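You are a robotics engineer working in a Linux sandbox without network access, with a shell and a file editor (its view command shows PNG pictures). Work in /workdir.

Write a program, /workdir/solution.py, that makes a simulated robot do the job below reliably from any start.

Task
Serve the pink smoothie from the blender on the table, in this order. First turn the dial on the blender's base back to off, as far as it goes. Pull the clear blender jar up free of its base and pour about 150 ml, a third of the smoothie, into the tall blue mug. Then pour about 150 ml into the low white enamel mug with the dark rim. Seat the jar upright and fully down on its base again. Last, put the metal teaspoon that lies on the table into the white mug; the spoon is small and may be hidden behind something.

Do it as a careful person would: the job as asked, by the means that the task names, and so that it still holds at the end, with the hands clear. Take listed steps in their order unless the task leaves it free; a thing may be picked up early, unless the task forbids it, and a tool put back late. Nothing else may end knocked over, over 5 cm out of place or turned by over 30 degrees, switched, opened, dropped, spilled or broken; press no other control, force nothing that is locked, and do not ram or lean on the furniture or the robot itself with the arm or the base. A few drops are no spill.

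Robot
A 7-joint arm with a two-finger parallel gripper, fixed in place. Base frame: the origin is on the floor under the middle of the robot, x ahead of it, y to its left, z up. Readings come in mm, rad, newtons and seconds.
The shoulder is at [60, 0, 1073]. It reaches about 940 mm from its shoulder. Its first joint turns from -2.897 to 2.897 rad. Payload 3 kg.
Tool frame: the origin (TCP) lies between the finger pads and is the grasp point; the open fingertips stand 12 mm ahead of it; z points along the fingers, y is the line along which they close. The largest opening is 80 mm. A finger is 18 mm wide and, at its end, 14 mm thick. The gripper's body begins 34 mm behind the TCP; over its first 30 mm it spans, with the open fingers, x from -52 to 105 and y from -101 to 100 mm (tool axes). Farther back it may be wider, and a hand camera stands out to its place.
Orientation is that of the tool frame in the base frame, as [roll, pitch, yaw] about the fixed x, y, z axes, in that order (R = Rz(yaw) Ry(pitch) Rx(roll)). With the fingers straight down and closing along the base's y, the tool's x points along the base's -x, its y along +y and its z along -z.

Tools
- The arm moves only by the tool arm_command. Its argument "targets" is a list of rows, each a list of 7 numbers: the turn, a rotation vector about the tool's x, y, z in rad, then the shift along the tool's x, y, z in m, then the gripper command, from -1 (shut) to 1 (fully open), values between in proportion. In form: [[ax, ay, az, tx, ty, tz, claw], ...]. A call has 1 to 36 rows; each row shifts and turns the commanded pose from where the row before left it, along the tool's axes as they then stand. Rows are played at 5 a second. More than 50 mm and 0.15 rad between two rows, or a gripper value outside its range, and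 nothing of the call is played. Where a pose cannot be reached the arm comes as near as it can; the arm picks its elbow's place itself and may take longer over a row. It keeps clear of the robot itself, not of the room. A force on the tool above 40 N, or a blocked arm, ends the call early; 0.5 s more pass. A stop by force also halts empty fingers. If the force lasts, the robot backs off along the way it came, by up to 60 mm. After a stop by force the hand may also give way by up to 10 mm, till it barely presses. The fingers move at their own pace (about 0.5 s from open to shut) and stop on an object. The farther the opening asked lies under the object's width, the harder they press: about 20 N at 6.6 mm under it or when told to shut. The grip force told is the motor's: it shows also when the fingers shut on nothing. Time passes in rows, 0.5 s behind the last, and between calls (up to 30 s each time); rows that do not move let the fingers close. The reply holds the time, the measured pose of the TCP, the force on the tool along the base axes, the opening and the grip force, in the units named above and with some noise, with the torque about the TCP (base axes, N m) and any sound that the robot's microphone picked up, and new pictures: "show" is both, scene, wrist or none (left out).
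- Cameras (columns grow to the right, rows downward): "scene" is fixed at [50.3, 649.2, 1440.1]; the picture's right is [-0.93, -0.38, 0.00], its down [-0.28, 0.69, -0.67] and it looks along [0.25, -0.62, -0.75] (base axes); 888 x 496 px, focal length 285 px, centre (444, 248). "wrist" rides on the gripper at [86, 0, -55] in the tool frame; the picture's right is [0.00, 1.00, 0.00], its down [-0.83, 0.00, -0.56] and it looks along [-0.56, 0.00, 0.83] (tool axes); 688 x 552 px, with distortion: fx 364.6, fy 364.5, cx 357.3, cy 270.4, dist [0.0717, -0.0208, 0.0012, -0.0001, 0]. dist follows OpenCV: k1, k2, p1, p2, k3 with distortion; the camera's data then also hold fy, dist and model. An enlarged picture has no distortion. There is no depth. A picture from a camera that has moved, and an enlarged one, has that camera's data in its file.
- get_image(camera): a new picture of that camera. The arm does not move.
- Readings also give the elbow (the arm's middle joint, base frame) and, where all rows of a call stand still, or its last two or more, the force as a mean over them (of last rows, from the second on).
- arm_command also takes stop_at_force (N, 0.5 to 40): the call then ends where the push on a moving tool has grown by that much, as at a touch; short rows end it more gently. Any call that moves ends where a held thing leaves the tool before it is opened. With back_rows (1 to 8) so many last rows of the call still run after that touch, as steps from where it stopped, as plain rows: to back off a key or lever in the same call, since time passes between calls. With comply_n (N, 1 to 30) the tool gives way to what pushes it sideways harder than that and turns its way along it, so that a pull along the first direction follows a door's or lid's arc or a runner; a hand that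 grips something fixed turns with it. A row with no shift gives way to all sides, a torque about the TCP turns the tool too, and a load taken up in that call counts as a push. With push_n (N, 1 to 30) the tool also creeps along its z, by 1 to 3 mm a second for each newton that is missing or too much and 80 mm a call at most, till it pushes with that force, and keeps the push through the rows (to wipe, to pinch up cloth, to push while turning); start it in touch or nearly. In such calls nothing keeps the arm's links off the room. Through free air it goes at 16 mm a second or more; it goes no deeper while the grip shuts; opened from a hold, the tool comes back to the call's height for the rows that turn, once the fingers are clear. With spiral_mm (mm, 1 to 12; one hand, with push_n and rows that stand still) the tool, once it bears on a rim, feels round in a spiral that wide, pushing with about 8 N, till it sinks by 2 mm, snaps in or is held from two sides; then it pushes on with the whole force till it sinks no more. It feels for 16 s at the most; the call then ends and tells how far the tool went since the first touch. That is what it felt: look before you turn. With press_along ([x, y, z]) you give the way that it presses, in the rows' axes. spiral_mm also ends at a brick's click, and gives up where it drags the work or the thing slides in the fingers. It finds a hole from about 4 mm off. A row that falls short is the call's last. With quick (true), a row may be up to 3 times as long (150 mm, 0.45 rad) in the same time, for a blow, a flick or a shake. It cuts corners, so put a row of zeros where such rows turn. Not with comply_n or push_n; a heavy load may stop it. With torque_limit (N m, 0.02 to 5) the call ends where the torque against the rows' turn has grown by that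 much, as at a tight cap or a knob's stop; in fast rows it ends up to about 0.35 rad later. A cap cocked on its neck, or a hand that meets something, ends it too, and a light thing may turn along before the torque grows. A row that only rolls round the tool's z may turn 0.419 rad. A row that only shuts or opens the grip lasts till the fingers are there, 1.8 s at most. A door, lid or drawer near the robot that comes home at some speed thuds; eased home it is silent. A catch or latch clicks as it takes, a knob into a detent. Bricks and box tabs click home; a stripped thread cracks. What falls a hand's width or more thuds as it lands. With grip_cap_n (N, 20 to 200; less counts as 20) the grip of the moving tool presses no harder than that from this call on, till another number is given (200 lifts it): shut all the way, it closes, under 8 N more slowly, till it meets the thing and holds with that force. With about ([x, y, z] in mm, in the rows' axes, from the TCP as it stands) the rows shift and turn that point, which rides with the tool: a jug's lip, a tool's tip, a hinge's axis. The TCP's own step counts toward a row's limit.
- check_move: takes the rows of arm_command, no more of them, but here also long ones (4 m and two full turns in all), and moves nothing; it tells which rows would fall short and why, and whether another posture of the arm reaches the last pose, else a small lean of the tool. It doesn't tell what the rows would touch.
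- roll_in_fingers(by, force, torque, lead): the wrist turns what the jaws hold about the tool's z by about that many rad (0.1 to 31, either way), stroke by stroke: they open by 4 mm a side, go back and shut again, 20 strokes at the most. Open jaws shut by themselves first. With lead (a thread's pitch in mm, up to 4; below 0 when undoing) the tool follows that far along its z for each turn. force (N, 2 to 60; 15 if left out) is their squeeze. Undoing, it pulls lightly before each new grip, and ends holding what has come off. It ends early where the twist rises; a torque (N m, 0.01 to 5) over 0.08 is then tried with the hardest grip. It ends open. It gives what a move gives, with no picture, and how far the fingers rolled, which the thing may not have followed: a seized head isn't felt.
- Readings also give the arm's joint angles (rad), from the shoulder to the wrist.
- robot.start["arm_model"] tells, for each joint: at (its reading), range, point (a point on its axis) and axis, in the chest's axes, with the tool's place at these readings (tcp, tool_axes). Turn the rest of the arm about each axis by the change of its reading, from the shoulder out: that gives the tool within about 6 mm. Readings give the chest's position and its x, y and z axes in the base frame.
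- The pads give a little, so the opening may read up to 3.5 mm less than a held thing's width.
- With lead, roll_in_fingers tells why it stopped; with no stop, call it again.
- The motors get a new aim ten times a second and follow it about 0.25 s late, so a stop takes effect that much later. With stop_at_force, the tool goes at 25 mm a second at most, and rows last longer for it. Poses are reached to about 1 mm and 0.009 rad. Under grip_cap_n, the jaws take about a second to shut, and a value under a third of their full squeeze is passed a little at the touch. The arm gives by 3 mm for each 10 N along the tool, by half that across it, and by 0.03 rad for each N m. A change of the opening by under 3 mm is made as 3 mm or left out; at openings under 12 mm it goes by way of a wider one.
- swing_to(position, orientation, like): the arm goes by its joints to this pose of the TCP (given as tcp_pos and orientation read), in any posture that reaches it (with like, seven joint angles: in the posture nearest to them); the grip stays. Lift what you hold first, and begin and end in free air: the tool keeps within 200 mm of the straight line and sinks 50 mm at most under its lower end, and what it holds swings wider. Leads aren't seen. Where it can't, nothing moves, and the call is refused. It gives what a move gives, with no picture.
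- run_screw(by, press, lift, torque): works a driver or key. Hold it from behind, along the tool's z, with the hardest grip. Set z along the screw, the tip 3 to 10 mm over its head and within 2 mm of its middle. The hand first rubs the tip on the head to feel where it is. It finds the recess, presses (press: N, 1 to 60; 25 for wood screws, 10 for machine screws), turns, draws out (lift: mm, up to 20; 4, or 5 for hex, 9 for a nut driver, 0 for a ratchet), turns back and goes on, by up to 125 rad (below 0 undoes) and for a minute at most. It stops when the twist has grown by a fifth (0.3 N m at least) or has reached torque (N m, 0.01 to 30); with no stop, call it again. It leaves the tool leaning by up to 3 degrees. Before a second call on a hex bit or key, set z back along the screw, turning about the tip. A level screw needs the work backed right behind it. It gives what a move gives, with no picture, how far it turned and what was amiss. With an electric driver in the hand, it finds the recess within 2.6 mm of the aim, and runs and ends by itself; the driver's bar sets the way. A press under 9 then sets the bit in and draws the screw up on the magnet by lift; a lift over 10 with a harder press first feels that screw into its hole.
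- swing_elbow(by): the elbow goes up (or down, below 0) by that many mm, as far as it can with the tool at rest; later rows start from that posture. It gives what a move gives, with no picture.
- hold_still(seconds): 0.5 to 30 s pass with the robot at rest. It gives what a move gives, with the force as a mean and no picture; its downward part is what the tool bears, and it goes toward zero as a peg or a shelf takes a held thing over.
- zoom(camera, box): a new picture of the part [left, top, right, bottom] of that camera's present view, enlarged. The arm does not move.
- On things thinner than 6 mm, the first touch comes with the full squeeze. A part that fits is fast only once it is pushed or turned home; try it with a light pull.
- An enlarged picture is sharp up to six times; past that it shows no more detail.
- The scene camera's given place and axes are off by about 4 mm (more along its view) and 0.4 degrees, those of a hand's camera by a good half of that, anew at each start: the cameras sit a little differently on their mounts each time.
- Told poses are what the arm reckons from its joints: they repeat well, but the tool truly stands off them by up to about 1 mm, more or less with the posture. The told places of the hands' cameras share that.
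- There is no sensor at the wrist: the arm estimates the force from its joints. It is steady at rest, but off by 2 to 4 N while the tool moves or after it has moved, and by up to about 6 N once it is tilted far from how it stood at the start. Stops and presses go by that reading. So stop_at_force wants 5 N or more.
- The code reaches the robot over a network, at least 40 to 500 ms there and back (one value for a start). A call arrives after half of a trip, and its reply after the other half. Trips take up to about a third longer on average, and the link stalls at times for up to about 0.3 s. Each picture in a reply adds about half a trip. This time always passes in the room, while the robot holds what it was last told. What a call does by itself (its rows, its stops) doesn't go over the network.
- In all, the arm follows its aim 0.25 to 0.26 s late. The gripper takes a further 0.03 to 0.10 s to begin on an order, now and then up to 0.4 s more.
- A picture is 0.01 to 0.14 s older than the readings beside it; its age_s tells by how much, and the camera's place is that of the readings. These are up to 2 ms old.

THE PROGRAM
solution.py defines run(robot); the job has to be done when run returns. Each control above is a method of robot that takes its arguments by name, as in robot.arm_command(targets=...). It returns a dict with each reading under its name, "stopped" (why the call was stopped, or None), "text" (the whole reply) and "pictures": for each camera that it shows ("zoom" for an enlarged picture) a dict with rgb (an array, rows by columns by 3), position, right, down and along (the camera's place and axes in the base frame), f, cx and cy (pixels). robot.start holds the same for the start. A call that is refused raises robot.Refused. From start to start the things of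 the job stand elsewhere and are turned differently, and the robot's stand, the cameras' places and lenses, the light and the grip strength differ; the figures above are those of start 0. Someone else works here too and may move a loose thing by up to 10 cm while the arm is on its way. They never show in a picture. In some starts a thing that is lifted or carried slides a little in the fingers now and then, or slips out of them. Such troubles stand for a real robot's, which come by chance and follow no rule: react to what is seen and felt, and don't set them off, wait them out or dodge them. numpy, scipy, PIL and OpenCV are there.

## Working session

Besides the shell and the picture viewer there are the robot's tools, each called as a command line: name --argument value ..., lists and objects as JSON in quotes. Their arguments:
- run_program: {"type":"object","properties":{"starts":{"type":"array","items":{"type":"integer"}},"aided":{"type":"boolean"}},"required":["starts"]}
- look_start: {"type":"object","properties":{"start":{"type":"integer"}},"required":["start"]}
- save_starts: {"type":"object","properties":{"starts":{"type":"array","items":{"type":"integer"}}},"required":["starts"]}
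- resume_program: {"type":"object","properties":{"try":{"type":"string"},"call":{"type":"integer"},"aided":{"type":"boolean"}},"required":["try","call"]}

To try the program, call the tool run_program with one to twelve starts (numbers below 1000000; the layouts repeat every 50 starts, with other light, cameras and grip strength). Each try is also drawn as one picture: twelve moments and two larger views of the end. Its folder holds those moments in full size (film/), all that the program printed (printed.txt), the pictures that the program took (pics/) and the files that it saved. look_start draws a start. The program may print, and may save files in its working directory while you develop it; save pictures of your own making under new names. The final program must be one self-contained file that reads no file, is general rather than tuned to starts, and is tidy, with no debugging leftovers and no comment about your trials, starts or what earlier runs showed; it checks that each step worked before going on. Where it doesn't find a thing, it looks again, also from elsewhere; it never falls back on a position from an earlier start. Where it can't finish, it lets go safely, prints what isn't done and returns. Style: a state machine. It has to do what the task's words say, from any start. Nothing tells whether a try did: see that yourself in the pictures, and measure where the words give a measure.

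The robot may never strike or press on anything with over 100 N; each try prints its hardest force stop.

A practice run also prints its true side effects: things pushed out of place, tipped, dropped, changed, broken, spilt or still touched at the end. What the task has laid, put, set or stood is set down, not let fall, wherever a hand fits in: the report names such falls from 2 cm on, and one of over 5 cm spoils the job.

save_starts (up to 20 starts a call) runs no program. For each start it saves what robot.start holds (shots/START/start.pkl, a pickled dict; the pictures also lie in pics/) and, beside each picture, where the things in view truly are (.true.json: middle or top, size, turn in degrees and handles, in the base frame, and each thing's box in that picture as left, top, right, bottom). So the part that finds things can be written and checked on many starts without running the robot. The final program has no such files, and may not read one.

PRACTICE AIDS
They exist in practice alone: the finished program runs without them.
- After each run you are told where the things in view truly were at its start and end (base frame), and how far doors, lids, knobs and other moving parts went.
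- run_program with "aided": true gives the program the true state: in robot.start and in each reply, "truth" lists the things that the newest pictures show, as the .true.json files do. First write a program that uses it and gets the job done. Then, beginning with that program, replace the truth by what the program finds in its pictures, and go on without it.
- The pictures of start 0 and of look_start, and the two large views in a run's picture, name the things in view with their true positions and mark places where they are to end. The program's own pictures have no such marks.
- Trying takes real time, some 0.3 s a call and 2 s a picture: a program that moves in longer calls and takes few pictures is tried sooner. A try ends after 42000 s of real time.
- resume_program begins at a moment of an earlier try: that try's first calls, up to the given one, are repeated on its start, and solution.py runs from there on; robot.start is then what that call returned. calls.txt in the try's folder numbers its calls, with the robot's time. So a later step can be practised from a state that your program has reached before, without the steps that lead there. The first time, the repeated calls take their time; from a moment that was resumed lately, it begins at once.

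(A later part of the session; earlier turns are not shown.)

```bash
cd /workdir; cat src/p40_find.py src/p50_paths.py
```

```text
# ---------------------------------------------------------------- finding things

@dataclass(eq=False)
class Mug:
    name: str
    height: float
    radius: float
    bore: float
    floor: float
    handle_width: float
    at: np.ndarray = None
    handle: float = None
    home: np.ndarray = None  # where it belongs, while it is set aside
    lift: float = 0.0  # how high it is carried there
    served: float = 0.0  # ml
    stained: bool = False

    @property
    def top(self):
        return self.at + UP * self.height


def peaks(places, scores, least, spacing=50, count=3):
    """The best places that lie apart from each other, with their scores."""
    found, scores = [], scores.copy()
    while len(found) < count and len(scores) and scores.max() > least:
        k = scores.argmax()
        found.append((places[k], scores[k]))
        scores[apart(places, places[k]) < spacing] = -np.inf
    return found


def tint(rgb):
    return (rgb[..., 0] - rgb[..., 1]) / (rgb[..., 0] + 10)


def pinkness(rgb):
    red, green, blue = np.moveaxis(rgb, -1, 0)
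    depth, hue = tint(rgb), (blue - green) / np.maximum(red - green, 5)
    return ramp(depth, 0.06, 0.22) * ramp(depth, 0.65, 0.55) * ramp(hue, -0.3, -0.1) * ramp(red, 40, 70)


def spot_smoothie(picture):
    """Rough places of the blender, by the pink in its jar."""
    places = grid(UP * (TABLE + 185), 1000, 6)
    pink = picture.sample(places, pinkness(picture.blurred(1))) * picture.shows(places, past_fingers=False)
    score = 1.4 * cv2.blur(pink, (13, 13)) - 1.4 * cv2.blur(pink, (45, 45))
    score[apart(places, UP) < 250] = 0
    return [(at - UP * 185, s) for at, s in peaks(places.reshape(-1, 3), score.ravel(), 0.4, 120)]


def fit_smoothie(pictures, near, reach=30):
    """The axis of the upright jar and the level in it, from the smoothie's outline; also the fit's quality."""
    maps = [pinkness(p.blurred(0.7 * p.scale(near + UP * 190))) for p in pictures]

    def score(guess, gap=0.8):
        level = guess[..., 2:]
        axis = guess * [1, 1, 0] + UP * (TABLE + SEAT)
        total = 0
        for picture, pink in zip(pictures, maps):
            away = bearing(near - picture.eye)
            ways = heading(away + np.r_[np.linspace(-75, 75, 15), [-100, 100] * 3])
            height = np.concatenate([level.repeat(15, -1), level * np.repeat([0.9, 0.8, 0.7], 2)], -1)[..., None]
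            inner, outer = (picture.sample(axis[..., None, :] + UP * height + ways * (bore(height) + s), pink)
                            for s in (-gap, gap))
            total = total + np.sqrt(np.maximum(inner - outer, 0)).mean(-1)
        return total / len(pictures)

    guesses = np.array([grid(near * [1, 1, 0] + UP * level, reach, 2.5) for level in np.arange(20, 100, 2.5)])
    guesses = guesses.reshape(-1, 3)
    best, quality = refine(score, guesses[score(guesses, 2.5).argmax()], [1.5] * 3)
    return np.r_[best[:2], TABLE], best[2], quality


def rim_score(picture, mug, near, gap, by_colour):
    """A function that tells how much places look like the middle of this mug's rim."""
    colour = np.log(picture.blurred(0.4 * gap * picture.scale(near)) + 12)
    light, blue = colour.mean(-1), colour[..., 2] - colour[..., 0]
    layers = np.dstack([light, blue - np.median(blue[light > np.percentile(light, 60)])])
    ways = circle(40)

    def step(contrast):
        return np.maximum(contrast, 0) / (np.abs(contrast) + 0.08)

    def score(centres):
        def ring(radius):
            return np.moveaxis(picture.sample(centres[..., None, :] + ways * radius, layers), -1, 0)

        if mug.name == 'white':
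            inner, rim, outer = ring(41.2 - gap), ring(42.5), ring(43.8 + gap)
            votes = step(inner[0] - rim[0]) * (0.6 + 0.4 * step(outer[0] - rim[0]))
            return (votes * (0.5 + 0.5 * ramp(rim[1] - inner[1], 0, 0.08))).mean(-1)
        wall, inner, rim, outer = ring(30), ring(35.6 - gap), ring(35.6 + gap), ring(39 + gap)
        votes = 0.7 * step(rim[0] - inner[0]) + 0.3 * step(np.abs(rim - outer).sum(0))
        blue_enough = ramp(np.median(wall[1], -1), 0.02, 0.12) * ramp(rim[1].mean(-1), -0.02, 0.04)
        return votes.mean(-1) * (blue_enough if by_colour else 1)

    return score


def spot_mug(picture, mug, near, reach, least=0.3, tinted=False):
    """Places where the mug may stand, the likeliest first, with the quality of each."""
    near = near + UP * mug.height
    gap = max(0.8, 1.2 / picture.scale(near))
    places = grid(near, reach, 2.5).reshape(-1, 3)
    places = places[picture.shows(places, past_fingers=False)]
    rough, fine = (rim_score(picture, mug, near, g, not (tinted or mug.stained)) for g in (gap + 1, gap))
    scores = np.concatenate([rough(part) for part in np.array_split(places, len(places) // 8000 + 1)])
    found = [refine(lambda xy: fine(np.r_[xy, near[2]]), at[:2], [1, 1]) for at, _ in peaks(places, scores, 0.15)]
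    return sorted([(np.r_[xy, TABLE], s) for xy, s in found if s > least], key=lambda f: -f[1])


def find_handle(picture, mug):
    """The way that a mug's handle points, from a view from above; None if that is unclear."""
    ways = np.arange(0, 360, 1.0)
    colour = picture.blurred(0.5 * picture.scale(mug.top))
    colour = colour / np.percentile(colour, 70, axis=(0, 1))

    def bar(radii):
        spokes, across = mug.top - UP * 15 + heading(ways)[:, None] * radii[:, None], heading(ways + 90)[:, None]
        score = 1
        for side in (1, -1):
            inner, outer, farther = (picture.sample(spokes + across * side * (mug.handle_width / 2 + s), colour)
                                     for s in (-1.2, 1.2, 3.6))
            edge = np.abs(inner - outer).sum(-1) - 2 * np.abs(outer - farther).sum(-1)
            score = score * (np.sqrt(ramp(edge, 0.02, 0.5)) * ramp(picture.sample(spokes, colour).mean(-1), 0.3, 0.45)).mean(1)
        return score

    score = np.maximum(bar(np.linspace(49, 65, 9)) - bar(np.linspace(78, 90, 7)), 0)
    best = bearing((heading(ways) * (score[:, None] >= 0.8 * score.max())).sum(0))
    return best if score.max() > 0.05 + 1.5 * score[np.abs(wrap(ways - best)) > 20].max() else None


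def fit_serving(picture, mug):
    """The ml in a mug, by the far edge of the smoothie in a slanted view; None if no such edge shows."""
    colour = picture.blurred(0.3 * picture.scale(mug.top))
    ways = heading(bearing(mug.at - picture.eye) + np.linspace(-50, 50, 25))
    levels = np.arange(mug.floor + 4, mug.height - 8, 0.25)
    within, inner, outer = (picture.sample(mug.at + UP * levels[:, None, None] + ways * (mug.bore + s), colour)
                            for s in (-3, -0.5, 0.5))
    score = np.median(np.log((inner[..., 0] + 12) / (outer[..., 0] + 12)) + 2 * np.abs(tint(inner) - tint(outer)), 1)
    score *= np.median(tint(within), 1) > 0.15
    return np.pi * mug.bore ** 2 * (levels[score.argmax()] - mug.floor) / 1000 if score.max() > 0.08 else None


def clutter(pictures, room, places, near):
    """How little places look like the bare table that lies round another place: 0 if bare, 1 if not or unseen."""
    total, views = np.full((2, *places.shape[:-1]), 0.01)
    for picture in pictures:
        light = np.log(picture.blurred(1.2).mean(-1) + 12)
        edges = cv2.dilate(np.hypot(*np.gradient(light)).astype(np.float32), None)
        around = near + circle(48) * np.array([70, 100, 130])[:, None, None]
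        around = around[picture.shows(around)]
        if len(around) > 40:
            off = np.abs(picture.sample(places, light) - np.percentile(picture.sample(around, light), 65))
            odd = np.maximum(ramp(off, 0.45, 0.8), ramp(picture.sample(places, edges), 0.025, 0.06))
            seen = picture.shows(places) & room.in_sight(picture.eye, places, margin=5)
            total, views = total + odd * seen, views + seen
    return total / views


def dial_pose(blender, way, out=0.0):
    """The middle of the ridge on the dial; x is to the right as seen from the front, and z out of its face."""
    axes = turn(UP, way) @ frame(turn(Y, -5.2) @ X, Y)
    return blender + heading(way) * (102 + np.asarray(out)[..., None]) + UP * 62.1, axes


def redness(rgb):
    red, green, blue = np.moveaxis(rgb, -1, 0)
    return ramp((red - np.maximum(green, blue)) / (red + 40), 0.05, 0.45).astype(np.float32)


def spot_knob(pictures, blender):
    """Ways that the dial may face, the likeliest first: it is dark from every side and has a red mark in front."""
    ways = np.arange(0, 360, 2.0)
    at, axes = dial_pose(blender, ways)
    knob = np.vstack([circle(12) * radius - UP * 13 for radius in (5, 13)])
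    face = np.vstack([circle(36) * radius for radius in (8, 11, 14)])
    knob, face = (at[:, None] + points @ axes.transpose(0, 2, 1) for points in (knob, face))
    dark, views, red = np.zeros(len(ways)), np.full(len(ways), 0.5), np.zeros(len(ways))
    for picture in pictures:
        colour = picture.blurred(0.4 * picture.scale(blender))
        askew = np.where(picture.shows(at), np.abs(wrap(ways - bearing(picture.eye - blender))), 180)
        darkness = ramp(picture.sample(knob, colour).mean(-1), 90, 50).mean(1)
        dark, views = dark + darkness * (askew < 105), views + (askew < 105)
        red = np.maximum(red, picture.sample(face, redness(colour)).max(1) * (askew < 75))
    return [bearing(way) for way, _ in peaks(heading(ways), dark / views * (0.5 + red), 0.15, 0.4)]


def fit_dial(picture, blender, way):
    """The way that the dial faces, how far it stands out, its turn from off, by its red mark; also the fit's quality."""
    red = redness(picture.blurred(0.4 * picture.scale(dial_pose(blender, way)[0])))
    stroke = np.linspace(Y * 6, Y * 16, 6)
    around = np.vstack([stroke + X * 2.5, stroke - X * 2.5, [Y * 3, Y * 19] * 3])

    def score(guess):
        at, axes = dial_pose(blender, guess[..., 0], guess[..., 1])
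        axes = np.swapaxes(axes @ turn(UP, -guess[..., 2]), -1, -2)
        on, off = (picture.sample(at[..., None, :] + points @ axes, red).mean(-1) for points in (stroke, around))
        return on - off - 0.001 * guess[..., 1] ** 2

    guesses = np.array(list(product(way + np.arange(-24, 24, 0.5), range(-4, 5, 2), range(-10, 91, 5))))
    best, quality = refine(score, guesses[score(guesses).argmax()], [0.4, 1, 3])
    return *best, quality


def spot_jar_handle(pictures, blender):
    """The way that the standing jar faces, which is away from its handle."""
    ways, feet = np.arange(0, 360, 1.5), grid(blender + UP * SEAT, 6, 2).reshape(-1, 3)
    poses = np.repeat(feet, len(ways), 0), turn(UP, np.tile(ways, len(feet)))
    scores = [JarSight(picture, blender + UP * 280).agreement(*poses, 1.0) for picture in pictures]
    return ways[np.reshape(scores, (len(pictures), len(feet), -1)).max(1).sum(0).argmax()]


SPOON_BOWL = 46.5  # from the spoon's middle to that of its bowl


def spoon_outline(grow=0.0):
    """Points round the spoon's handle and round its bowl; x runs from the middle toward the bowl."""
    x = np.linspace(-65, 18, 12)
    side = np.column_stack([x, np.interp(x, (-65, -45, 18), (4.5, 4.3, 2.0)) + grow, 0 * x])
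    handle = np.vstack([side, side * [1, -1, 1], [(-69.5 - grow, 0, 0)] * 2])
    return handle, X * SPOON_BOWL + heading(np.linspace(-150, 150, 21)) * [23 + grow, 14.3 + grow, 0]


def spot_spoon(picture, near, reach, least=0.2):
    """Places where the spoon may lie, each with the way its bowl points and a quality."""
    places = grid(near + UP * 8, reach, 1.5)
    view = picture.sample(places, picture.blurred(0.5 * picture.scale(near)))
    table = cv2.medianBlur(view.astype(np.uint8), 35).astype(np.float32)
    odd = np.log(view + 12) - np.log(table + 12)
    odd = ramp(np.abs(odd).max(-1) + 1.5 * np.abs(odd[..., 0] - odd[..., 2]), 0.08, 0.3).astype(np.float32)
    odd = np.where(picture.shows(places) & (table.mean(-1) > 60), odd, np.float32(0.5))

    def share(points, way):
        kernel = np.zeros((113, 113), np.float32)
        column, row = np.round((points @ turn(UP, way).T)[:, :2] / 1.5).astype(int).T + 56
        np.add.at(kernel, (row, column), 1 / len(points))
        return cv2.filter2D(odd, -1, kernel, borderType=cv2.BORDER_REPLICATE)

    ways = np.arange(0, 360, 4.0)
    (handle, bowl), (by_handle, by_bowl) = spoon_outline(-2), spoon_outline(7)
    bowl = np.vstack([bowl, spoon_outline(-7)[1]])
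    scores = np.array([np.maximum(share(handle, w) - share(by_handle, w), 0)
                       * np.maximum(share(bowl, w) - share(by_bowl, w), 0) for w in ways]) ** 0.5
    guesses = np.dstack([places[..., :2], ways[scores.argmax(0)]]).reshape(-1, 3)
    return [(np.r_[g[:2], TABLE], g[2], s) for g, s in peaks(guesses, scores.max(0).ravel(), least, 70)]


def fit_spoon(picture, at, way):
    """The spoon's place and way, by its outline in a close view; also the fit's quality."""
    colour = np.log(picture.blurred(0.4 * picture.scale(at)) + 12)
    rings = [np.vstack(spoon_outline(grow)) + UP * (TABLE + 8) for grow in (-1.0, 1.0, 3.0)]

    def score(guess):
        middle, axes = (guess * [1, 1, 0])[..., None, :], turn(UP, -guess[..., 2])
        inner, outer, farther = (picture.sample(middle + ring @ axes, colour) for ring in rings)
        return ramp(np.abs(inner - outer).max(-1) - np.abs(outer - farther).max(-1), -0.1, 0.25).mean(-1)

    shifts = np.array(list(product(np.arange(-16, 17, 2), np.arange(-7, 7.1), [0]))) @ turn(UP, -way)
    guesses = np.vstack([shifts + [*at[:2], way + spin] for spin in np.arange(-7, 7.1)])
    best, quality = refine(score, guesses[score(guesses).argmax()], [0.7] * 3)
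    return np.r_[best[:2], TABLE], best[2], quality


def metal_in_smoothie(picture, mug):
    """The mm² of the smoothie's surface in a mug that a thin, pale thing covers."""
    places = grid(mug.at + UP * 40, 45, 1)
    pink = tint(picture.sample(places, picture.blurred(1))).astype(np.float32)
    around = cv2.morphologyEx(pink, cv2.MORPH_CLOSE, cv2.getStructuringElement(cv2.MORPH_ELLIPSE, (15, 15)))
    return ((around > 0.2) & (pink < 0.55 * around) & (apart(places, mug.at) < 28)).sum()
# ---------------------------------------------------------------- paths for the work

def backed(pose, by):
    """A pose drawn back along the fingers."""
    return pose[0] - pose[1][:, 2] * by, pose[1]


def moved(pose, by):
    return pose[0] + by, pose[1]


def dial_push(dial, angle, slope, gap=0.0):
    """The pose of the shut fingers against the tail of the dial's ridge, when the dial stands at an angle."""
    at, (_, up, out) = dial[0], dial[1].T
    above = turn(out, 22) @ up
    sink = np.radians(slope)
    facing = frame(-out * np.cos(sink) - above * np.sin(sink), out)
    touch = at - turn(out, -angle) @ up * 12 + turn(out, 90 - angle) @ up * (5 + gap)
    corner = touch + 7 * (above / np.tan(sink) - out)
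    return corner - np.cross(above, out) * 14 + facing @ [9, 0, -10], facing


def dial_path(dial, angle, slope):
    """Poses far from the dial, near it, and then along the arc till past its stop."""
    near = dial_push(dial, angle, slope, 8)
    far = moved(near, dial[1][:, 2] * 45 + UP * 110)
    return [far, moved(near, dial[1][:, 2] * 25 + UP * 20), near] + [
        dial_push(dial, a, slope) for a in np.linspace(angle, -12, 5)]


def mug_path(mug, goal, way, side, lift):
    """Poses that pinch a mug's rim on one side, set the mug down at a goal and leave it."""
    pinch = mug.top + heading(way) * (mug.radius - 2) - UP * 5, frame(-UP, heading(way + 90 * side))
    there = moved(pinch, goal - mug.at)
    return [moved(pinch, UP * 70), pinch, moved(pinch, UP * lift), moved(there, UP * lift), there, moved(there, UP * 70)]


DEPTH = -3.0  # of the handle's bar out of the pads' middle; so it has further to slide before it is lost
PINCH = np.array([BAR - DEPTH, 0, 125.0])  # where the jar is held, in its frame
LIFT_TILT = 21.5  # tipped this far, the jar props its handle's lower corner on the hand
CARRY_HEIGHT = 200.0  # of the jar's lowest point over the table
JAR_SKIN = np.vstack([np.c_[circle(8) * 38 + UP * 12, [14] * 8], [(0, 0, 58, 60), (0, 0, 105, 64), (0, 0, 150, 67)],
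                      np.c_[circle(10) * 56 + UP * 190, [13] * 10], np.c_[circle(16) * 68 + UP * 217, [7] * 16]])


def pinching(jar, pinch, way, lean):
    """The tool's pose with its pads at a place on the jar, its fingers along a way and raised by a lean."""
    facing = turn(UP, way) @ turn(Y, -lean) @ frame(X, UP)
    return backed((jar[0] + jar[1] @ pinch, facing), 3)


def rocking_path(seat, way, pinch, tilts, leans):
    """The tool's poses while the jar rocks on its seat from one tilt to another and the tool's lean changes too."""
    return [pinching(rocked(seat, way, tilt), pinch, way, lean)
            for tilt, lean in zip(np.linspace(*tilts, 5), np.linspace(*leans, 5))]


def lift_path(seat, way, lean, tilt=0.0):
    """Poses beside the jar, before its handle, on it, while the jar tips, and with the jar lifted."""
    last = max(tilt, LIFT_TILT)
    rocking = rocking_path(seat, way, PINCH, (tilt, last), (lean, propped_lean(PINCH[2], DEPTH) - last))
    back = -heading(way)
    beside = seat + back * 207 + UP * 185, frame(-back, UP)
    return [beside, moved(rocking[0], back * 45), *rocking, moved(rocking[-1], back * 3 + UP * (CARRY_HEIGHT - SEAT))]


def lip_rise(tilt):
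    """The height of the tipped jar's lip over its lowest point."""
    return (turn(Y, tilt) @ (LIP - X * wall(0)))[2]


def carried(stance):
    """The jar's pose for a stance: its lip's x and y, its lowest point's height over the table, its way and tilt."""
    x, y, low, way, tilt = stance
    axes = jar_axes(way, tilt)
    return np.array([x, y, TABLE + low + lip_rise(tilt)]) - axes @ LIP, axes


def stance_of(jar):
    foot, axes = jar
    lip, tilt = foot + axes @ LIP, np.degrees(np.arccos(axes[2, 2]))
    return np.array([*lip[:2], lip[2] - TABLE - lip_rise(tilt), bearing(axes[:, 0]), tilt])


def stances_through(stances, count):
    """So many stances on each leg from one stance to the next; the wrist, far behind the lip, goes straight."""
    def shifted(stance, by):
        return stance + np.r_[heading(stance[3]) * by, 0, 0]

    stances = np.array(stances)
    stances[:, 3] = np.unwrap(stances[:, 3], period=360)
    wrists = [shifted(stance, -400) for stance in stances]
    return [shifted(s, 400) for a, b in zip(wrists, wrists[1:]) for s in np.linspace(a, b, count + 1)[1:]]


def holding(jar, hold):
    """The tool's pose for a pose of the jar, with the jar held so in the tool's frame."""
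    facing = jar[1] @ hold[1].T
    return jar[0] - facing @ hold[0], facing


def squared(hold):
    """The same hold, with the round jar's x across the line of the pinch, so that the pinch stays level."""
    return hold[0], frame(hold[1][:, 2], np.cross(hold[1][:, 2], Y))


def over_mug(mug, way, tilt, onset, short=12.0, aside=0.0):
    """The stance for pouring; before the flow sets in, the jar's foot stays as high as it is then."""
    lip = mug.at - heading(way) * short + heading(way + 90) * aside
    return np.array([*lip[:2], mug.height + 22 - lip_rise(max(tilt, onset)), way, tilt])


def pour_stances(mug, way, onset, last):
    """Stances high over a mug, for a look at it, ready to pour, at the onset of the flow and at its end."""
    look = over_mug(mug, way, onset - 11, onset, 25, 50) + [0, 0, 15, 0, 0]
    return [np.r_[mug.at[:2], CARRY_HEIGHT, way, 50], look,
            *(over_mug(mug, way, tilt, onset) for tilt in (onset - 5, onset, last))]


def smoothie_volume(tilt, level):
    """The ml in the tipped jar under a surface that lies so high over the middle of its foot."""
    z, x = np.meshgrid(np.arange(18.5, JAR_HEIGHT), np.arange(-74.5, 75))
    depth = level - z * np.cos(np.radians(tilt)) + x * np.sin(np.radians(tilt))
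    return (2 * np.sqrt(np.maximum(bore(z) ** 2 - x ** 2, 0)) * ramp(depth, -0.5, 0.5)).sum() / 1000


def kept_at(tilt):
    """The ml that stay in the jar at a tilt; the thick smoothie stands a little over the lip."""
    return smoothie_volume(tilt, (turn(Y, tilt) @ (LIP - X * 3))[2] + 2.5)


def tilt_that_keeps(volume):
    return brentq(lambda tilt: kept_at(tilt) - np.clip(volume, 30, 800), 40, 100, xtol=0.01)


def in_tool(skin, hold):
    """Spheres round a thing, in the frame of the tool that holds it so."""
    return np.column_stack([hold[0] + skin[:, :3] @ hold[1].T, skin[:, 3]])


SPOON_SKIN = np.array([(x, 0, 8, r) for x, r in ((-64, 6), (-40, 6), (-15, 6), (10, 6), (35, 14), (56, 14))], float)


def spoon_pinch(place, lean, side):
    """The pose that pinches the spoon's handle, in the frame of the lying spoon.

    The hand leans toward the handle's end; its camera is over the bowl (side 1) or away from it (side -1).
    """
    facing = turn(Y, -lean) @ frame(-UP, X * side)
    return backed((X * place + UP * 9 * np.sin(np.radians(lean)), facing), 12)


def spoon_pick_path(at, way, grip):
    """Poses down to the handle of the lying spoon."""
    tcp, facing = spoon_pinch(*grip)
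    pose = at + turn(UP, way) @ tcp, turn(UP, way) @ facing
    return [moved(pose, UP * 150), moved(pose, UP * 30), pose]


def spoon_drag_path(spot, shift, spin, way, lean, side):
    """Poses that bring the shut fingertips down on a spot of the spoon, shift and spin it, and leave it."""
    tcp, facing = spoon_pinch(9 * np.cos(np.radians(lean)) * np.sign(lean), lean, side)
    press, there = ((at + turn(UP, w) @ tcp + UP * 3, turn(UP, w) @ facing)
                    for at, w in ((spot, way), (spot + shift, way + spin)))
    return [moved(press, UP * 110), moved(press, UP * 17), press, there, moved(there, UP * 110)]


def spoon_drop_path(mug, way, slope, grip):
    """Poses with the spoon's tip high over a mug, near its floor, just over it, and with the hand drawn back."""
    axes = turn(UP, way) @ turn(Y, slope)
    tip = mug.at + heading(way) * 0.62 * (90 - slope) + UP * (mug.floor + 4)
    tcp, facing = spoon_pinch(*grip)
    pose = tip + axes @ (tcp - X * 70), axes @ facing
    return [moved(pose, UP * (mug.height + 30)), moved(pose, UP * 20), pose, moved(backed(pose, 30), UP * 70)]
```

```bash
cd /workdir; cat src/p60_look.py src/p75_spoon.py
```

```text
# ---------------------------------------------------------------- looking round

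class Table:
    """What is known of the things on the table, and the looks that tell it."""

    def __init__(self, arm):
        self.arm, self.room = arm, arm.room
        self.blender = None  # the foot of its axis
        self.smoothie = None  # ml in the jar
        self.knobs = []  # ways that the dial may face
        self.dial, self.dial_angle = None, None
        self.jar_way, self.jar_views = None, []
        self.blue = Mug('blue', height=125, radius=39, bore=34.3, floor=5, handle_width=10)
        self.white = Mug('white', height=80, radius=43, bore=39, floor=3, handle_width=12.6)
        self.mugs = self.blue, self.white
        self.spoon = None  # its middle, and the way its bowl points
        self.views = []  # the latest overviews
        self.wide_view, self.close_view = None, None  # of the thing that was last looked at

    @property
    def front(self):
        """The way from the blender to the robot."""
        return bearing(-self.blender)

    def note_blender(self, dial_way):
        at = self.blender
        self.room.put('blender', *[(at + heading(dial_way + k) * 50, 48, 0, 62) for k in (45, 135, 225, 315)],
                      (at, 83, 0, 85), (at, 72, 0, 108), (at, 65, 0, 156), (at + heading(dial_way) * 86, 20, 40, 82))
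        self.room.clear_ground('blender', at, 95)
        self.room.clear_ground('dial', at + heading(dial_way) * 150, 110)

    def note_jar(self, way):
        at, self.jar_way = self.blender, way
        self.room.put('jar', (at, 66, SEAT, 300), (at, 75, 300, SEAT + JAR_HEIGHT), (at - heading(way) * 90, 25, 180, 340))
        self.room.clear_ground('jar', at - heading(way) * 400, 300)

    def note_mug(self, mug):
        handle = (mug.at, 78) if mug.handle is None else (mug.at + heading(mug.handle) * 58, 20)
        self.room.put(mug.name, (mug.at, mug.radius + 1, 0, mug.height), (*handle, 0, mug.height - 10))
        self.room.clear_ground(mug.name, mug.at, 90)

    def blender_guesses(self):
        """Rough places of the blender: first from where the arm stands, then from a sweep round the robot."""
        def spotted(pictures):
            found = sorted((f for p in pictures for f in spot_smoothie(p)), key=lambda f: -f[1])
            return [at for at, quality in found if quality > 0.6 and apart(at, UP) < 950][:2]

        yield from spotted([self.arm.picture('scene'), self.arm.picture()])
        for way in (45, -10, 100, -65, 150, -120):
            eyes = [heading(way) * out + UP * (TABLE + 620) for out in (400, 480)]
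            if self.arm.aim(heading(way) * 650 + UP * (TABLE + 185), eyes):
                yield from spotted([self.arm.picture()])

    def side_view(self, near, side):
        """A close view of the blender from one side; None if there is no room for it."""
        eyes = [near + heading(bearing(-near) + side + d) * 300 + UP * 520 for d in (0, -15, 15)]
        return self.arm.close_up(near + UP * 190, 210) if self.arm.aim(near + UP * 190, eyes, (0, 1, 1)) else None

    def look_at_blender(self, near, sides):
        """Takes the measure of the blender and its jar from some sides; tells whether it is there."""
        views = []
        for side in sides:
            view = self.side_view(near, side)
            if view:
                found = [at for at, _ in spot_smoothie(view) if apart(at, near) < 130]
                if not found:
                    return False
                near, views = found[0], views + [view]
        if len(views) < 2:
            return False
        at, level, quality = fit_smoothie(views, near, 45)
        knobs = spot_knob(views, at)
        if quality < 0.25 or not knobs:
            return False
        self.blender, self.smoothie, self.knobs, self.jar_views = at, smoothie_volume(0, level), knobs, views
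        self.note_blender(knobs[0])
        self.note_jar(spot_jar_handle(views, at))
        return True

    def find_jar_handle(self, sides):
        self.jar_views += filter(None, (self.side_view(self.blender, side) for side in sides))
        if not self.jar_views:
            raise Trouble('the jar is not in sight')
        self.note_jar(spot_jar_handle(self.jar_views, self.blender))

    def overviews(self, sides, out):
        views = []
        for side in sides:
            spot = self.blender + heading(self.front + side) * out
            if self.arm.aim(spot, [spot + UP * 570 + heading(self.front) * s for s in (1, 60, 120)], (0, 0.5, 1)):
                views.append(self.arm.picture())
        return views

    def search(self, spot, examine):
        """Looks closely at the likeliest places in the last overviews, then in new ones, then in wider ones."""
        for sides, out in ((None, 0), ((0, -65, 65), 220), ((0, -45, 45, -95, 95, -140, 140), 320)):
            if sides:
                self.views = self.overviews(sides, out)
            found = [(f[0], f[-1]) for view in self.views for f in spot(view)]
            likely = peaks(np.array([at for at, _ in found]), np.array([q for _, q in found]), 0.0, 60)
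            if any(examine(at) for at, _ in likely):
                return True
        return False

    def look_down(self, target, height):
        """Sets the camera over a target, or as nearly over it as there is room."""
        eyes = np.vstack([heading(self.front), circle(6) * 70, circle(6) * 130]) + target + UP * height
        return self.arm.aim(target, list(eyes), np.repeat((0, 2, 4), (1, 6, 6)))

    def spot_mug(self, picture, mug, near, reach, least, tinted=False):
        """Sightings of a mug that leave room for the blender and the other mug."""
        others = [other.at for other in self.mugs if other is not mug and other.at is not None]
        return [(at, quality) for at, quality in spot_mug(picture, mug, near, reach, least, tinted)
                if apart(at, self.blender) > 110 and all(apart(at, other) > 60 for other in others)]

    def look_at_mug(self, mug, near):
        """Takes the measure of a mug from above; tells whether it stands near a place."""
        for _ in range(3):
            if not self.look_down(near + UP * mug.height, 280):
                return False
            wide = self.arm.picture()
            found = self.spot_mug(wide, mug, near, 130, 0.4)
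            if not found:
                return False
            near, aimed = found[0][0], near
            if apart(near, aimed) < 30:
                close = self.arm.close_up(near + UP * mug.height, 95)
                found = self.spot_mug(close, mug, near, 12, 0.45)
                if not found:
                    return False
                same = mug.at is not None and apart(mug.at, found[0][0]) < 8
                mug.at = found[0][0]
                handle = find_handle(close, mug)
                mug.handle = mug.handle if handle is None and same else handle
                self.note_mug(mug)
                self.wide_view, self.close_view = wide, close
                return True
        return False

    def confirm_mug(self, mug):
        """Makes sure, from where the hand is, that a mug still stands where it was seen; gives its place."""
        found = self.spot_mug(self.arm.close_up(mug.top, 70), mug, mug.at, 10, 0.45)
        if not found or apart(found[0][0], mug.at) > 8:
            raise Trouble(f'the {mug.name} mug is no longer there')
        return found[0][0]

    def find_mug(self, mug):
        if mug.at is not None and self.look_at_mug(mug, mug.at):
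            return
        if not self.search(lambda view: self.spot_mug(view, mug, self.blender, 520, 0.25),
                           lambda at: self.look_at_mug(mug, at)):
            raise Trouble(f'the {mug.name} mug is not in sight')

    def measure_serving(self, mug):
        """The ml in a mug, from a slanted view; None if that is unclear."""
        slant = 0.55 * 2 * mug.bore / (mug.height - 40)
        eyes = [mug.top + unit(UP + way * min(slant, 0.7)) * 270 for way in circle(12)]
        eyes = [eye for eye in eyes if self.room.in_sight(eye, mug.top, (mug.name,), 40)]
        if not self.arm.aim(mug.top, eyes):
            return None
        picture = self.arm.close_up(mug.top, 70)
        found = self.spot_mug(picture, mug, mug.at, 12, 0.4)
        return fit_serving(picture, replace(mug, at=found[0][0])) if found else None

    def read_dial(self):
        """Finds the dial's pose and how far it stands from off."""
        for way in self.knobs:
            at = dial_pose(self.blender, way)[0]
            eyes = [(at + turn(heading(way + side - 90), rise) @ heading(way + side) * 340,
                     abs(side) / 20 + abs(rise - 45) / 15) for side in range(-70, 71, 10) for rise in (40, 50, 60, 70)]
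            eyes = [eye for eye in eyes if self.room.in_sight(eye[0], at + heading(way) * 6, margin=1)]
            eyes = sorted(eyes, key=lambda eye: eye[1])[:10]
            if eyes and self.arm.aim(at, *zip(*eyes)):
                way, out, angle, quality = fit_dial(self.arm.close_up(at, 60), self.blender, way)
                if quality > 0.5:
                    self.knobs, self.dial, self.dial_angle = [way], dial_pose(self.blender, way, out), angle
                    self.note_blender(way)
                    return
        raise Trouble('the dial is not in sight')

    def clutter_map(self, centre, radius, own_parts):
        """A function that tells how much clutter lies within a radius of places; a thing's own parts do not count."""
        places = grid(centre, 280, 4)
        odd = clutter(self.views + [self.wide_view], self.room, places, centre).astype(np.float32)
        odd[to_cylinders(places + UP, own_parts) < 8] = 0
        disc = cv2.getStructuringElement(cv2.MORPH_ELLIPSE, (radius // 4 * 2 + 1,) * 2).astype(np.float32)
        odd = cv2.filter2D(odd, -1, disc / disc.sum())
        return lambda at: read(odd, (at - places[0, 0])[..., :2] / 4 + 0.5)

    def parking_places(self, mug, arm_spheres):
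        """Bare places for a mug that are clear of the arm at work, the best first, each with the lift it takes."""
        self.find_mug(mug)
        goals = grid(mug.at, 220, 8).reshape(-1, 3)
        ways = mug.at + np.linspace(0.2, 1, 9)[:, None, None] * (goals - mug.at)
        on_way = self.clutter_map(mug.at, 48, self.room.things[mug.name][:1])(ways)
        parts = np.array(self.room.things[mug.name])
        shifted = (goals - mug.at) * [1, 1, 0]
        clear = (to_cylinders(arm_spheres[:, :3] - shifted[:, None], parts) - arm_spheres[:, 3]).min(1)
        with self.room.without(mug.name):
            free = np.min([self.room.to_things(ways - mug.at + [x, y, TABLE + 50]) - r for x, y, r, *_ in parts], (0, 1))
        cost = apart(goals, mug.at) + 2000 * on_way[-1] + 300 * on_way.max(0) + 600 / np.clip(free, 1, 30)
        fit = (clear > 24) & (free > 2) & (on_way[-1] < 0.1)
        return [(goal, 12 if on_way[:, apart(goals, goal).argmin()].max() < 0.08 else 19)
                for goal, _ in peaks(goals[fit], -cost[fit], -np.inf, 40, 14)]

    def look_at_spoon(self, near):
        """Takes the measure of the spoon from above; tells whether it lies near a place."""
        if not self.look_down(near, 330):
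            return False
        self.wide_view = self.arm.picture()
        found = spot_spoon(self.arm.close_up(near, 170), near, 170, 0.35)
        for at, way, _ in found[:2]:
            at, way, quality = fit_spoon(self.arm.close_up(at, 95), at, way)
            if quality > 0.68:
                self.spoon = at, way
                self.room.clear_ground('spoon', at, 200)
                return True
        return False

    def find_spoon(self):
        if self.spoon and self.look_at_spoon(self.spoon[0]):
            return
        middle = self.blender + heading(self.front) * 100
        if not self.search(lambda view: spot_spoon(view, middle, 420), self.look_at_spoon):
            raise Trouble('the spoon is not in sight')


# ---------------------------------------------------------------- handling the spoon

SPOON_GRIPS = list(product((-50, -35, -20), (0, 8, 16, 30, 42), (1, -1)))  # as for spoon_pinch
FLAT = 'flat things',


class Spoon:
    """Takes the spoon from the table and stands it in the white mug."""

    def __init__(self, table):
        self.table, self.arm, self.room = table, table.arm, table.room
        self.grips = []  # those with which there is room to put it into the mug
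        self.grip, self.path = None, None  # by which it was taken

    @property
    def held(self):
        return self.grip is not None and self.arm.width > 1

    def drop_options(self, grip, tries):
        """Paths that stand the spoon in the mug with the fingertips over the rim, and the ways to follow them."""
        slopes = [slope for slope in (54, 62, 70, 78) if (70 - grip[0]) * np.sin(np.radians(slope)) > 87]
        paths = [spoon_drop_path(self.table.white, way, slope, grip) for way in range(0, 360, 30) for slope in slopes]
        with self.arm.loaded(NO_LOAD):
            return paths, self.arm.options(paths, tries=tries)

    def pick(self):
        """Pinches the handle squarely and lifts the spoon; tells whether there was room to do so."""
        arm, (at, way) = self.arm, self.table.spoon
        self.grips = [grip for grip in SPOON_GRIPS if self.drop_options(grip, 4)[1][1].max() > 10]
        if not self.grips:
            raise Trouble('the white mug is out of reach')
        paths = [spoon_pick_path(at, way, grip) for grip in self.grips]
        costs = [abs(place + 38) / 12 + abs(lean - 15) / 15 for place, lean, _ in self.grips]
        choice = arm.go_to_start(paths, costs, FLAT, need=5, tries=24)
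        if choice is None:
            return False
        high, near, pinch = self.path = paths[choice]
        arm.opening = 30
        with arm.way_back(high):
            arm.move([near], speed=100)
            arm.move([moved(pinch, UP * 5)], stop_at_force=10)
            if arm.touch(pinch) > 4:
                raise Trouble('the fingers met something over the table')
            arm.follow([moved(arm.pose, UP * 0.7)])
            if not 1 < arm.grip(0) < 12:
                arm.grip(30)
                raise Trouble('the fingers missed the spoon')
            arm.move([near], speed=40)
            arm.move([high], speed=100)
        self.grip = self.grips[choice]
        tcp, facing = spoon_pinch(*self.grip)
        arm.load = in_tool(SPOON_SKIN, (-tcp @ facing, facing.T))
        return True

    def drags(self, place):
        """Shifts and spins about a place on the spoon that take it over bare table to more room, each with a cost."""
        at, way = self.table.spoon
        spot, spins = at + heading(way) * place, range(-70, 71, 35) if place == SPOON_BOWL else [0]
        moves = np.array([[x, y, spin] for x, y, _ in grid(0 * UP, 160, 10).reshape(-1, 3) for spin in spins])
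        shifts, spins = moves * [1, 1, 0], moves[:, 2]

        def placed(spheres, share):
            return spot + shifts[:, None] * share + (spheres[:, :3] - X * place) @ turn(UP, -(way + spins * share))

        swath = np.stack([placed(SPOON_SKIN, share) for share in np.linspace(0, 1, 7)], 1)
        gaps = self.room.to_things(swath) - SPOON_SKIN[:, 3]
        free = gaps.min((1, 2)) > min(gaps[0, 0].min() - 2, 3)
        odd = self.table.clutter_map(spot, 20, [(*at[:2], 17, TABLE, TABLE + 20) for at in swath[0, 0]])(swath)
        hands = [in_tool(np.vstack([HAND_SKIN, WRIST_SKIN]), spoon_pinch(*grip)) for grip in self.grips]
        room = np.max([(self.room.to_things(placed(hand, 1)) - hand[:, 3]).min(1) for hand in hands], 0)
        size = apart(shifts, 0 * UP) + np.abs(spins) / 2
        cost = size + 1500 * odd[:, -1].max(1) + 200 * odd.max((1, 2)) + np.interp(room, (-40, 5, 15, 30), (500, 300, 60, 0))
        fit = free & (room > room[size.argmin()] + 5) & (size > 15) & (odd[:, -1].max(1) < 0.2)
        return [(move * [1, 1, 0], move[2], -score) for move, score in peaks(moves[fit], -cost[fit], -np.inf, 25, 20)]

    def go_over(self, place):
        """Goes to the start of a drag by a place on the spoon; gives its path, or None if there is no room."""
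        arm, (at, way) = self.arm, self.table.spoon
        spot = at + heading(way) * place
        hands = [(way + skew, lean, side) for skew, lean, side in product(range(0, 360, 15), (0, 12, 25, 35, 45), (1, -1))
                 if place == SPOON_BOWL or lean == 0 or abs(skew % 180 - 90) > 20]
        margin = arm.options([spoon_drag_path(spot, 0 * UP, 0, *hand)[:3] for hand in hands], FLAT, 6)[1]
        margin = margin.reshape(len(hands), -1).max(1)
        plans = list(product(self.drags(place), [hands[k] for k in np.argsort(-margin)[:24] if margin[k] > 5]))
        paths = [spoon_drag_path(spot, shift, spin, *hand) for (shift, spin, _), hand in plans]
        choice = arm.go_to_start(paths, [drag[2] / 20 for drag, _ in plans], FLAT, need=5) if plans else None
        if choice is None:
            return None
        shift, spin, _ = plans[choice][0]
        self.table.spoon = spot + shift - heading(way + spin) * place, way + spin
        return paths[choice]

    def drag(self):
        """Draws the spoon out of a tight spot, with the shut fingertips pressed on its bowl or else on its handle."""
        arm = self.arm
        path = next(filter(None, map(self.go_over, (SPOON_BOWL, 0, -25, -50))), None)
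        if path is None:
            raise Trouble('there is no room to take the spoon')
        high, near, press, there, clear = path
        arm.grip(0)
        with arm.way_back(high):
            arm.move([near], speed=80)
            if not 1 < arm.touch(press, 6) < 14:
                raise Trouble('the fingers missed the spoon')
        lift = UP * (arm.pose[0][2] - press[0][2] - 1.5)
        arm.follow([moved(press, lift)])
        arm.follow([moved(there, lift)], spin=20, stop_at_force=18)
        arm.move([moved(arm.pose, clear[0] - there[0])], speed=100)

    def put_in(self):
        arm = self.arm
        paths, options = self.drop_options(self.grip, 24)
        choice = arm.take(*options, need=5)
        if choice is None:
            raise Trouble('there is no room to put the spoon in')
        high, near, down, clear = paths[choice]
        with arm.way_back(high):
            arm.move([near], stop_at_force=12)
        arm.follow([down], speed=15, stop_at_force=7)
        self.let_go()
        arm.follow([backed(arm.pose, 30), clear], speed=80)

    def let_go(self):
        self.arm.grip(28)
        self.grip, self.arm.load = None, NO_LOAD

    def lay_back(self):
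        """Lays a spoon that is still in the hand back where it lay."""
        if self.held and self.arm.go_to_start([self.path], ignore=FLAT, need=-20, tries=40) is not None:
            high, near, pinch = self.path
            self.arm.follow([near], speed=80)
            self.arm.touch(moved(pinch, UP))
            self.let_go()
            self.arm.follow([high], speed=100)
```

```bash
cd /workdir; cat src/p70_jar.py
```

```text
# ---------------------------------------------------------------- handling the jar

SERVING = 150.0  # ml
FIRM_HOLD = np.array([PINCH[2] + 0.3, DEPTH + 0.5, 0, 0, 0, 0])


class Jar:
    """Grips, lifts, pours and seats the jar.

    The pinch alone cannot bear the jar's weight on the long lever of its handle. So the jar is first tipped on its
    seat till the handle's lower corner rests on the hand's body, and it stays propped so while it is carried.
    """

    def __init__(self, table):
        self.table, self.arm, self.room = table, table.arm, table.room
        self.seat = None  # the place of its foot when it is fully down
        self.nudge = 0.0  # how far past its seat it is aimed, after its foot has caught on the collar
        self.stands = None  # how it stands on the base, as for jar_on_base
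        self.hold = FIRM_HOLD  # how it hangs in the hand, as for jar_in_hand
        self.lean = None  # of the tool, at the grip
        self.trail = []  # the stances by which it came from over its seat
        self.gripped = False
        self.seated = True

    @property
    def held(self):
        return self.gripped and self.arm.width > 9

    @property
    def nearly_lost(self):
        return self.hold[1] > 7

    @property
    def slant(self):
        return np.hypot(*self.stands[1:3])

    @property
    def in_collar(self):
        return self.slant < 3.2

    @property
    def in_hand(self):
        return squared(jar_in_hand(self.hold))

    @property
    def stance(self):
        (at, facing), (foot, axes) = self.arm.pose, self.in_hand
        return stance_of((at + facing @ foot, facing @ axes))

    @property
    def base(self):
        return self.table.blender + UP * SEAT

    def pour_room(self, mug, start, postures, ways):
        """The room left when pouring into a mug from a stance, for each posture and each way."""
        onset, last = (tilt_that_keeps(self.table.smoothie - poured) for poured in (0, 2 * SERVING))
        paths = []
        for way in ways:
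            stances = [start] + pour_stances(mug, way, onset, last)
            paths.append([holding(carried(stance), self.in_hand)
                          for stance in stances_through(stances[:2], 5) + stances_through(stances[1:], 2)])
        with self.room.without('jar'), self.arm.loaded(in_tool(JAR_SKIN, self.in_hand)):
            which = np.tile(np.arange(len(ways)), len(postures))
            margin, _ = self.arm.rehearse(np.repeat(postures, len(ways), 0), paths, which, (mug.name,))
        return margin.reshape(len(postures), -1)

    def go_beside(self, mugs):
        """Goes to the handle's side, in a posture that leaves room to lift the jar and to serve these mugs."""
        way, leans, self.hold = self.table.jar_way, (16, 24), FIRM_HOLD
        paths = [lift_path(self.base, way, lean) for lean in leans]
        options = self.arm.options(paths, ('jar',), 60)
        which, margin, traces = (part[np.argsort(-options[1])[:20]] for part in options)
        (at, facing), (foot, axes) = paths[0][-1], self.in_hand
        start = stance_of((at + facing @ foot, facing @ axes))
        for mug in mugs:
            margin = np.minimum(margin, self.pour_room(mug, start, traces[:, -1], way + np.arange(-70, 101, 10)).max(1))
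        choice = self.arm.take(which, margin, traces, 100 / np.clip(margin, 1, 30))
        if choice is None:
            raise Trouble('there is no room to take the jar')
        self.lean = leans[choice]

    def look(self, earlier=()):
        """Finds how the jar stands on its base, from one more picture; gives the pictures."""
        pictures, way = [*earlier, self.arm.close_up(self.base + UP * 150, 130)], self.table.jar_way
        guesses = [((way, 0, 0, 0, 0), (6, 0.3, 0.3, 3, 3))]
        if not self.seated:
            guesses.append(((way, 5, 0, 0, 0), (6, 7, 4, 7, 7)))
        stands, quality = max((sight_on_base(pictures, self.base, *guess, self.arm.rng) for guess in guesses),
                              key=lambda fit: fit[1])
        if quality < 0.35:
            raise Trouble('the jar does not stand as expected')
        self.stands = stands
        self.table.note_jar(stands[0])
        return pictures

    def pinch_pose(self):
        way, tilt = self.stands[:2]
        return pinching(jar_on_base(self.base, self.stands), PINCH, way, min(self.lean, 46 - tilt))

    def grip(self, mugs):
        arm, table = self.arm, self.table
        self.go_beside(mugs)
        if table.jar_views:
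            table.jar_views.append(arm.close_up(self.base + UP * 150, 160))
            way = spot_jar_handle(table.jar_views, table.blender)
            if abs(wrap(way - table.jar_way)) > 10:
                raise Trouble('the handle points another way')
        beside, pictures = arm.pose, self.look()
        table.jar_views = []
        before = moved(self.pinch_pose(), heading(table.jar_way) * -45)
        arm.opening = 44
        with arm.way_back(before, beside):
            arm.move([before], speed=100, spin=25)
            arm.move([self.pinch_pose()], stop_at_force=10)
            self.look(pictures)
            arm.move([self.pinch_pose()], stop_at_force=10)
            if not 12 < arm.grip(0) < 19:
                arm.grip(44)
                raise Trouble('the fingers missed the handle')
        if self.seat is None:
            self.seat = jar_on_base(self.base, self.stands)[0]
        self.gripped = True

    def raise_up(self):
        way, tilt = self.stands[:2]
        at, facing = self.arm.pose
        first, *path = lift_path(self.seat, way, np.degrees(np.arcsin(facing[2, 2])), max(tilt, 0))[2:]
        *tipping, lifted = (moved(pose, at - first[0]) for pose in path)
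        self.seated, self.trail = False, []
        self.arm.move(tipping, speed=25, spin=12)
        self.arm.move([lifted], speed=30)
        self.trail = [self.stance]
        self.room.put('jar')

    def check_hold(self):
        """Looks how the jar hangs in the hand; tells whether it still hangs as it was gripped."""
        (at, facing), (foot, axes) = self.arm.pose, self.in_hand
        picture = self.arm.close_up(at + facing @ (foot + axes[:, 2] * 185), 105)
        hold, quality = sight_in_hand(picture, self.hold, (6, 5, 2, 8, 1.2, 0.5), self.arm.rng)
        if quality < 0.25 or not self.held:
            raise Trouble('the jar is not in the hand as expected')
        firm = np.abs(hold - FIRM_HOLD)[:2].max() < 5
        if firm:
            hold, _ = sight_in_hand(picture, np.r_[FIRM_HOLD[:2], hold[2:]], (0.7, 2, 2, 3, 1, 0.5), self.arm.rng)
        self.hold = hold
        return firm

    def carry(self, stances, parts=4, **pace):
        legs = stances_through([self.stance, *stances], parts)
        self.arm.move([holding(carried(stance), self.in_hand) for stance in legs], **pace)
        if not self.held:
            raise Trouble('the jar left the hand')

    def carry_back(self):
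        """Stops any flow, and takes the jar back over its seat."""
        stance, safe_tilt = self.stance, tilt_that_keeps(self.table.smoothie) - 8
        if stance[4] > safe_tilt:
            rise = 15 + lip_rise(stance[4]) - lip_rise(safe_tilt)
            self.carry([np.r_[stance[:2], stance[2] + max(rise, 0), stance[3], safe_tilt]], 1, speed=60, spin=12)
        self.carry(self.trail[::-1])
        del self.trail[1:]

    def sight_mug(self, mug):
        """Makes sure through the jar that the mug still stands where it was seen."""
        found = self.table.spot_mug(self.arm.close_up(mug.top, 170), mug, mug.at, 115, 0.15, tinted=True)
        if not any(apart(at, mug.at) < 10 and quality > 0.9 * found[0][1] for at, quality in found):
            raise Trouble(f'the {mug.name} mug is no longer there')

    def pour(self, mug):
        table = self.table
        onset, last = (tilt_that_keeps(table.smoothie - poured) for poured in (0, SERVING - mug.served))
        start = self.stance
        ways = start[3] + np.arange(-70, 101, 5)
        margin = self.pour_room(mug, start, self.arm.joints[None], ways)[0]
        if margin.max() < 5:
            raise Trouble(f'there is no room to pour into the {mug.name} mug')
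        margin = np.minimum(margin, np.convolve(np.clip(margin, -20, 35), np.ones(3) / 3, 'same'))
        way = ways[np.argmax(margin - 0.05 * np.abs(ways - start[3]))]
        high, look, ready, *_ = pour_stances(mug, way, onset, last)
        self.trail.append(high)
        self.carry([high, look])
        self.sight_mug(mug)
        if not self.check_hold():
            raise Trouble('the jar slid in the fingers')
        self.carry([ready], 1, speed=100, spin=15)
        self.tip(mug, way, onset, last)
        self.carry_back()

    def tip(self, mug, way, onset, last):
        """Tips the jar over the mug in ever smaller steps, since what has run out cannot be taken back."""
        mug.stained = True
        for short in (1.5, 0, 0, 0):
            if not self.check_hold():
                raise Trouble('the jar slid in the fingers')
            if self.stance[4] > last - 0.3:
                break
            self.carry([over_mug(mug, way, last - short, onset)], 1, speed=30, spin=4, rest=0 if short else 4)
        self.arm.call('hold_still', seconds=2.5)
        poured = self.table.smoothie - kept_at(self.stance[4])
        mug.served, self.table.smoothie = mug.served + poured, self.table.smoothie - poured

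    def set_down(self):
        """Lowers the jar's far edge into the collar and lets the jar tip back till it stands."""
        arm, way = self.arm, self.table.jar_way
        if self.trail:
            self.carry_back()
        with suppress(Trouble):
            self.check_hold()
        foot, axes = hold = self.in_hand
        propped = propped_lean(*self.hold[:2]) + self.hold[2]
        tilt = np.clip(propped - 34.5, 18, LIFT_TILT)
        seat = self.seat + heading(way) * self.nudge
        path = rocking_path(seat, way, (UP * 3 - foot) @ axes, (tilt, 0), (propped - tilt, self.lean + 4))
        tipped = holding(rocked(seat, way, tilt), hold)
        if self.trail:
            arm.move([moved(tipped, heading(way) * -3 + UP * 25)], speed=60, spin=15)
        self.trail = []
        arm.follow([moved(tipped, UP * 4)], stop_at_force=15)
        arm.follow(path[1:], spin=12, stop_at_force=20)
        self.look()
        if not self.in_collar:
            self.nudge += 2.5 if self.stands[1] > 0 else -2.5

    def let_sink(self):
        """Lets the jar that has slipped, and leans on the hand, sink back onto its seat."""
        self.arm.grip(44)
        path = lift_path(self.seat, self.table.jar_way, self.lean)[:1:-1]
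        self.arm.follow([pose for pose in path if pose[0][2] < self.arm.pose[0][2] + 2], spin=12, stop_at_force=25)

    def release(self):
        way = self.table.jar_way
        self.arm.grip(44)
        self.gripped = False
        self.table.note_jar(way)
        before, beside = moved(self.arm.pose, heading(way) * -50), lift_path(self.base, way, 0)[0]
        self.arm.move([before, beside], speed=60, spin=25)
        self.look()
        self.seated = self.slant < 1.3
```

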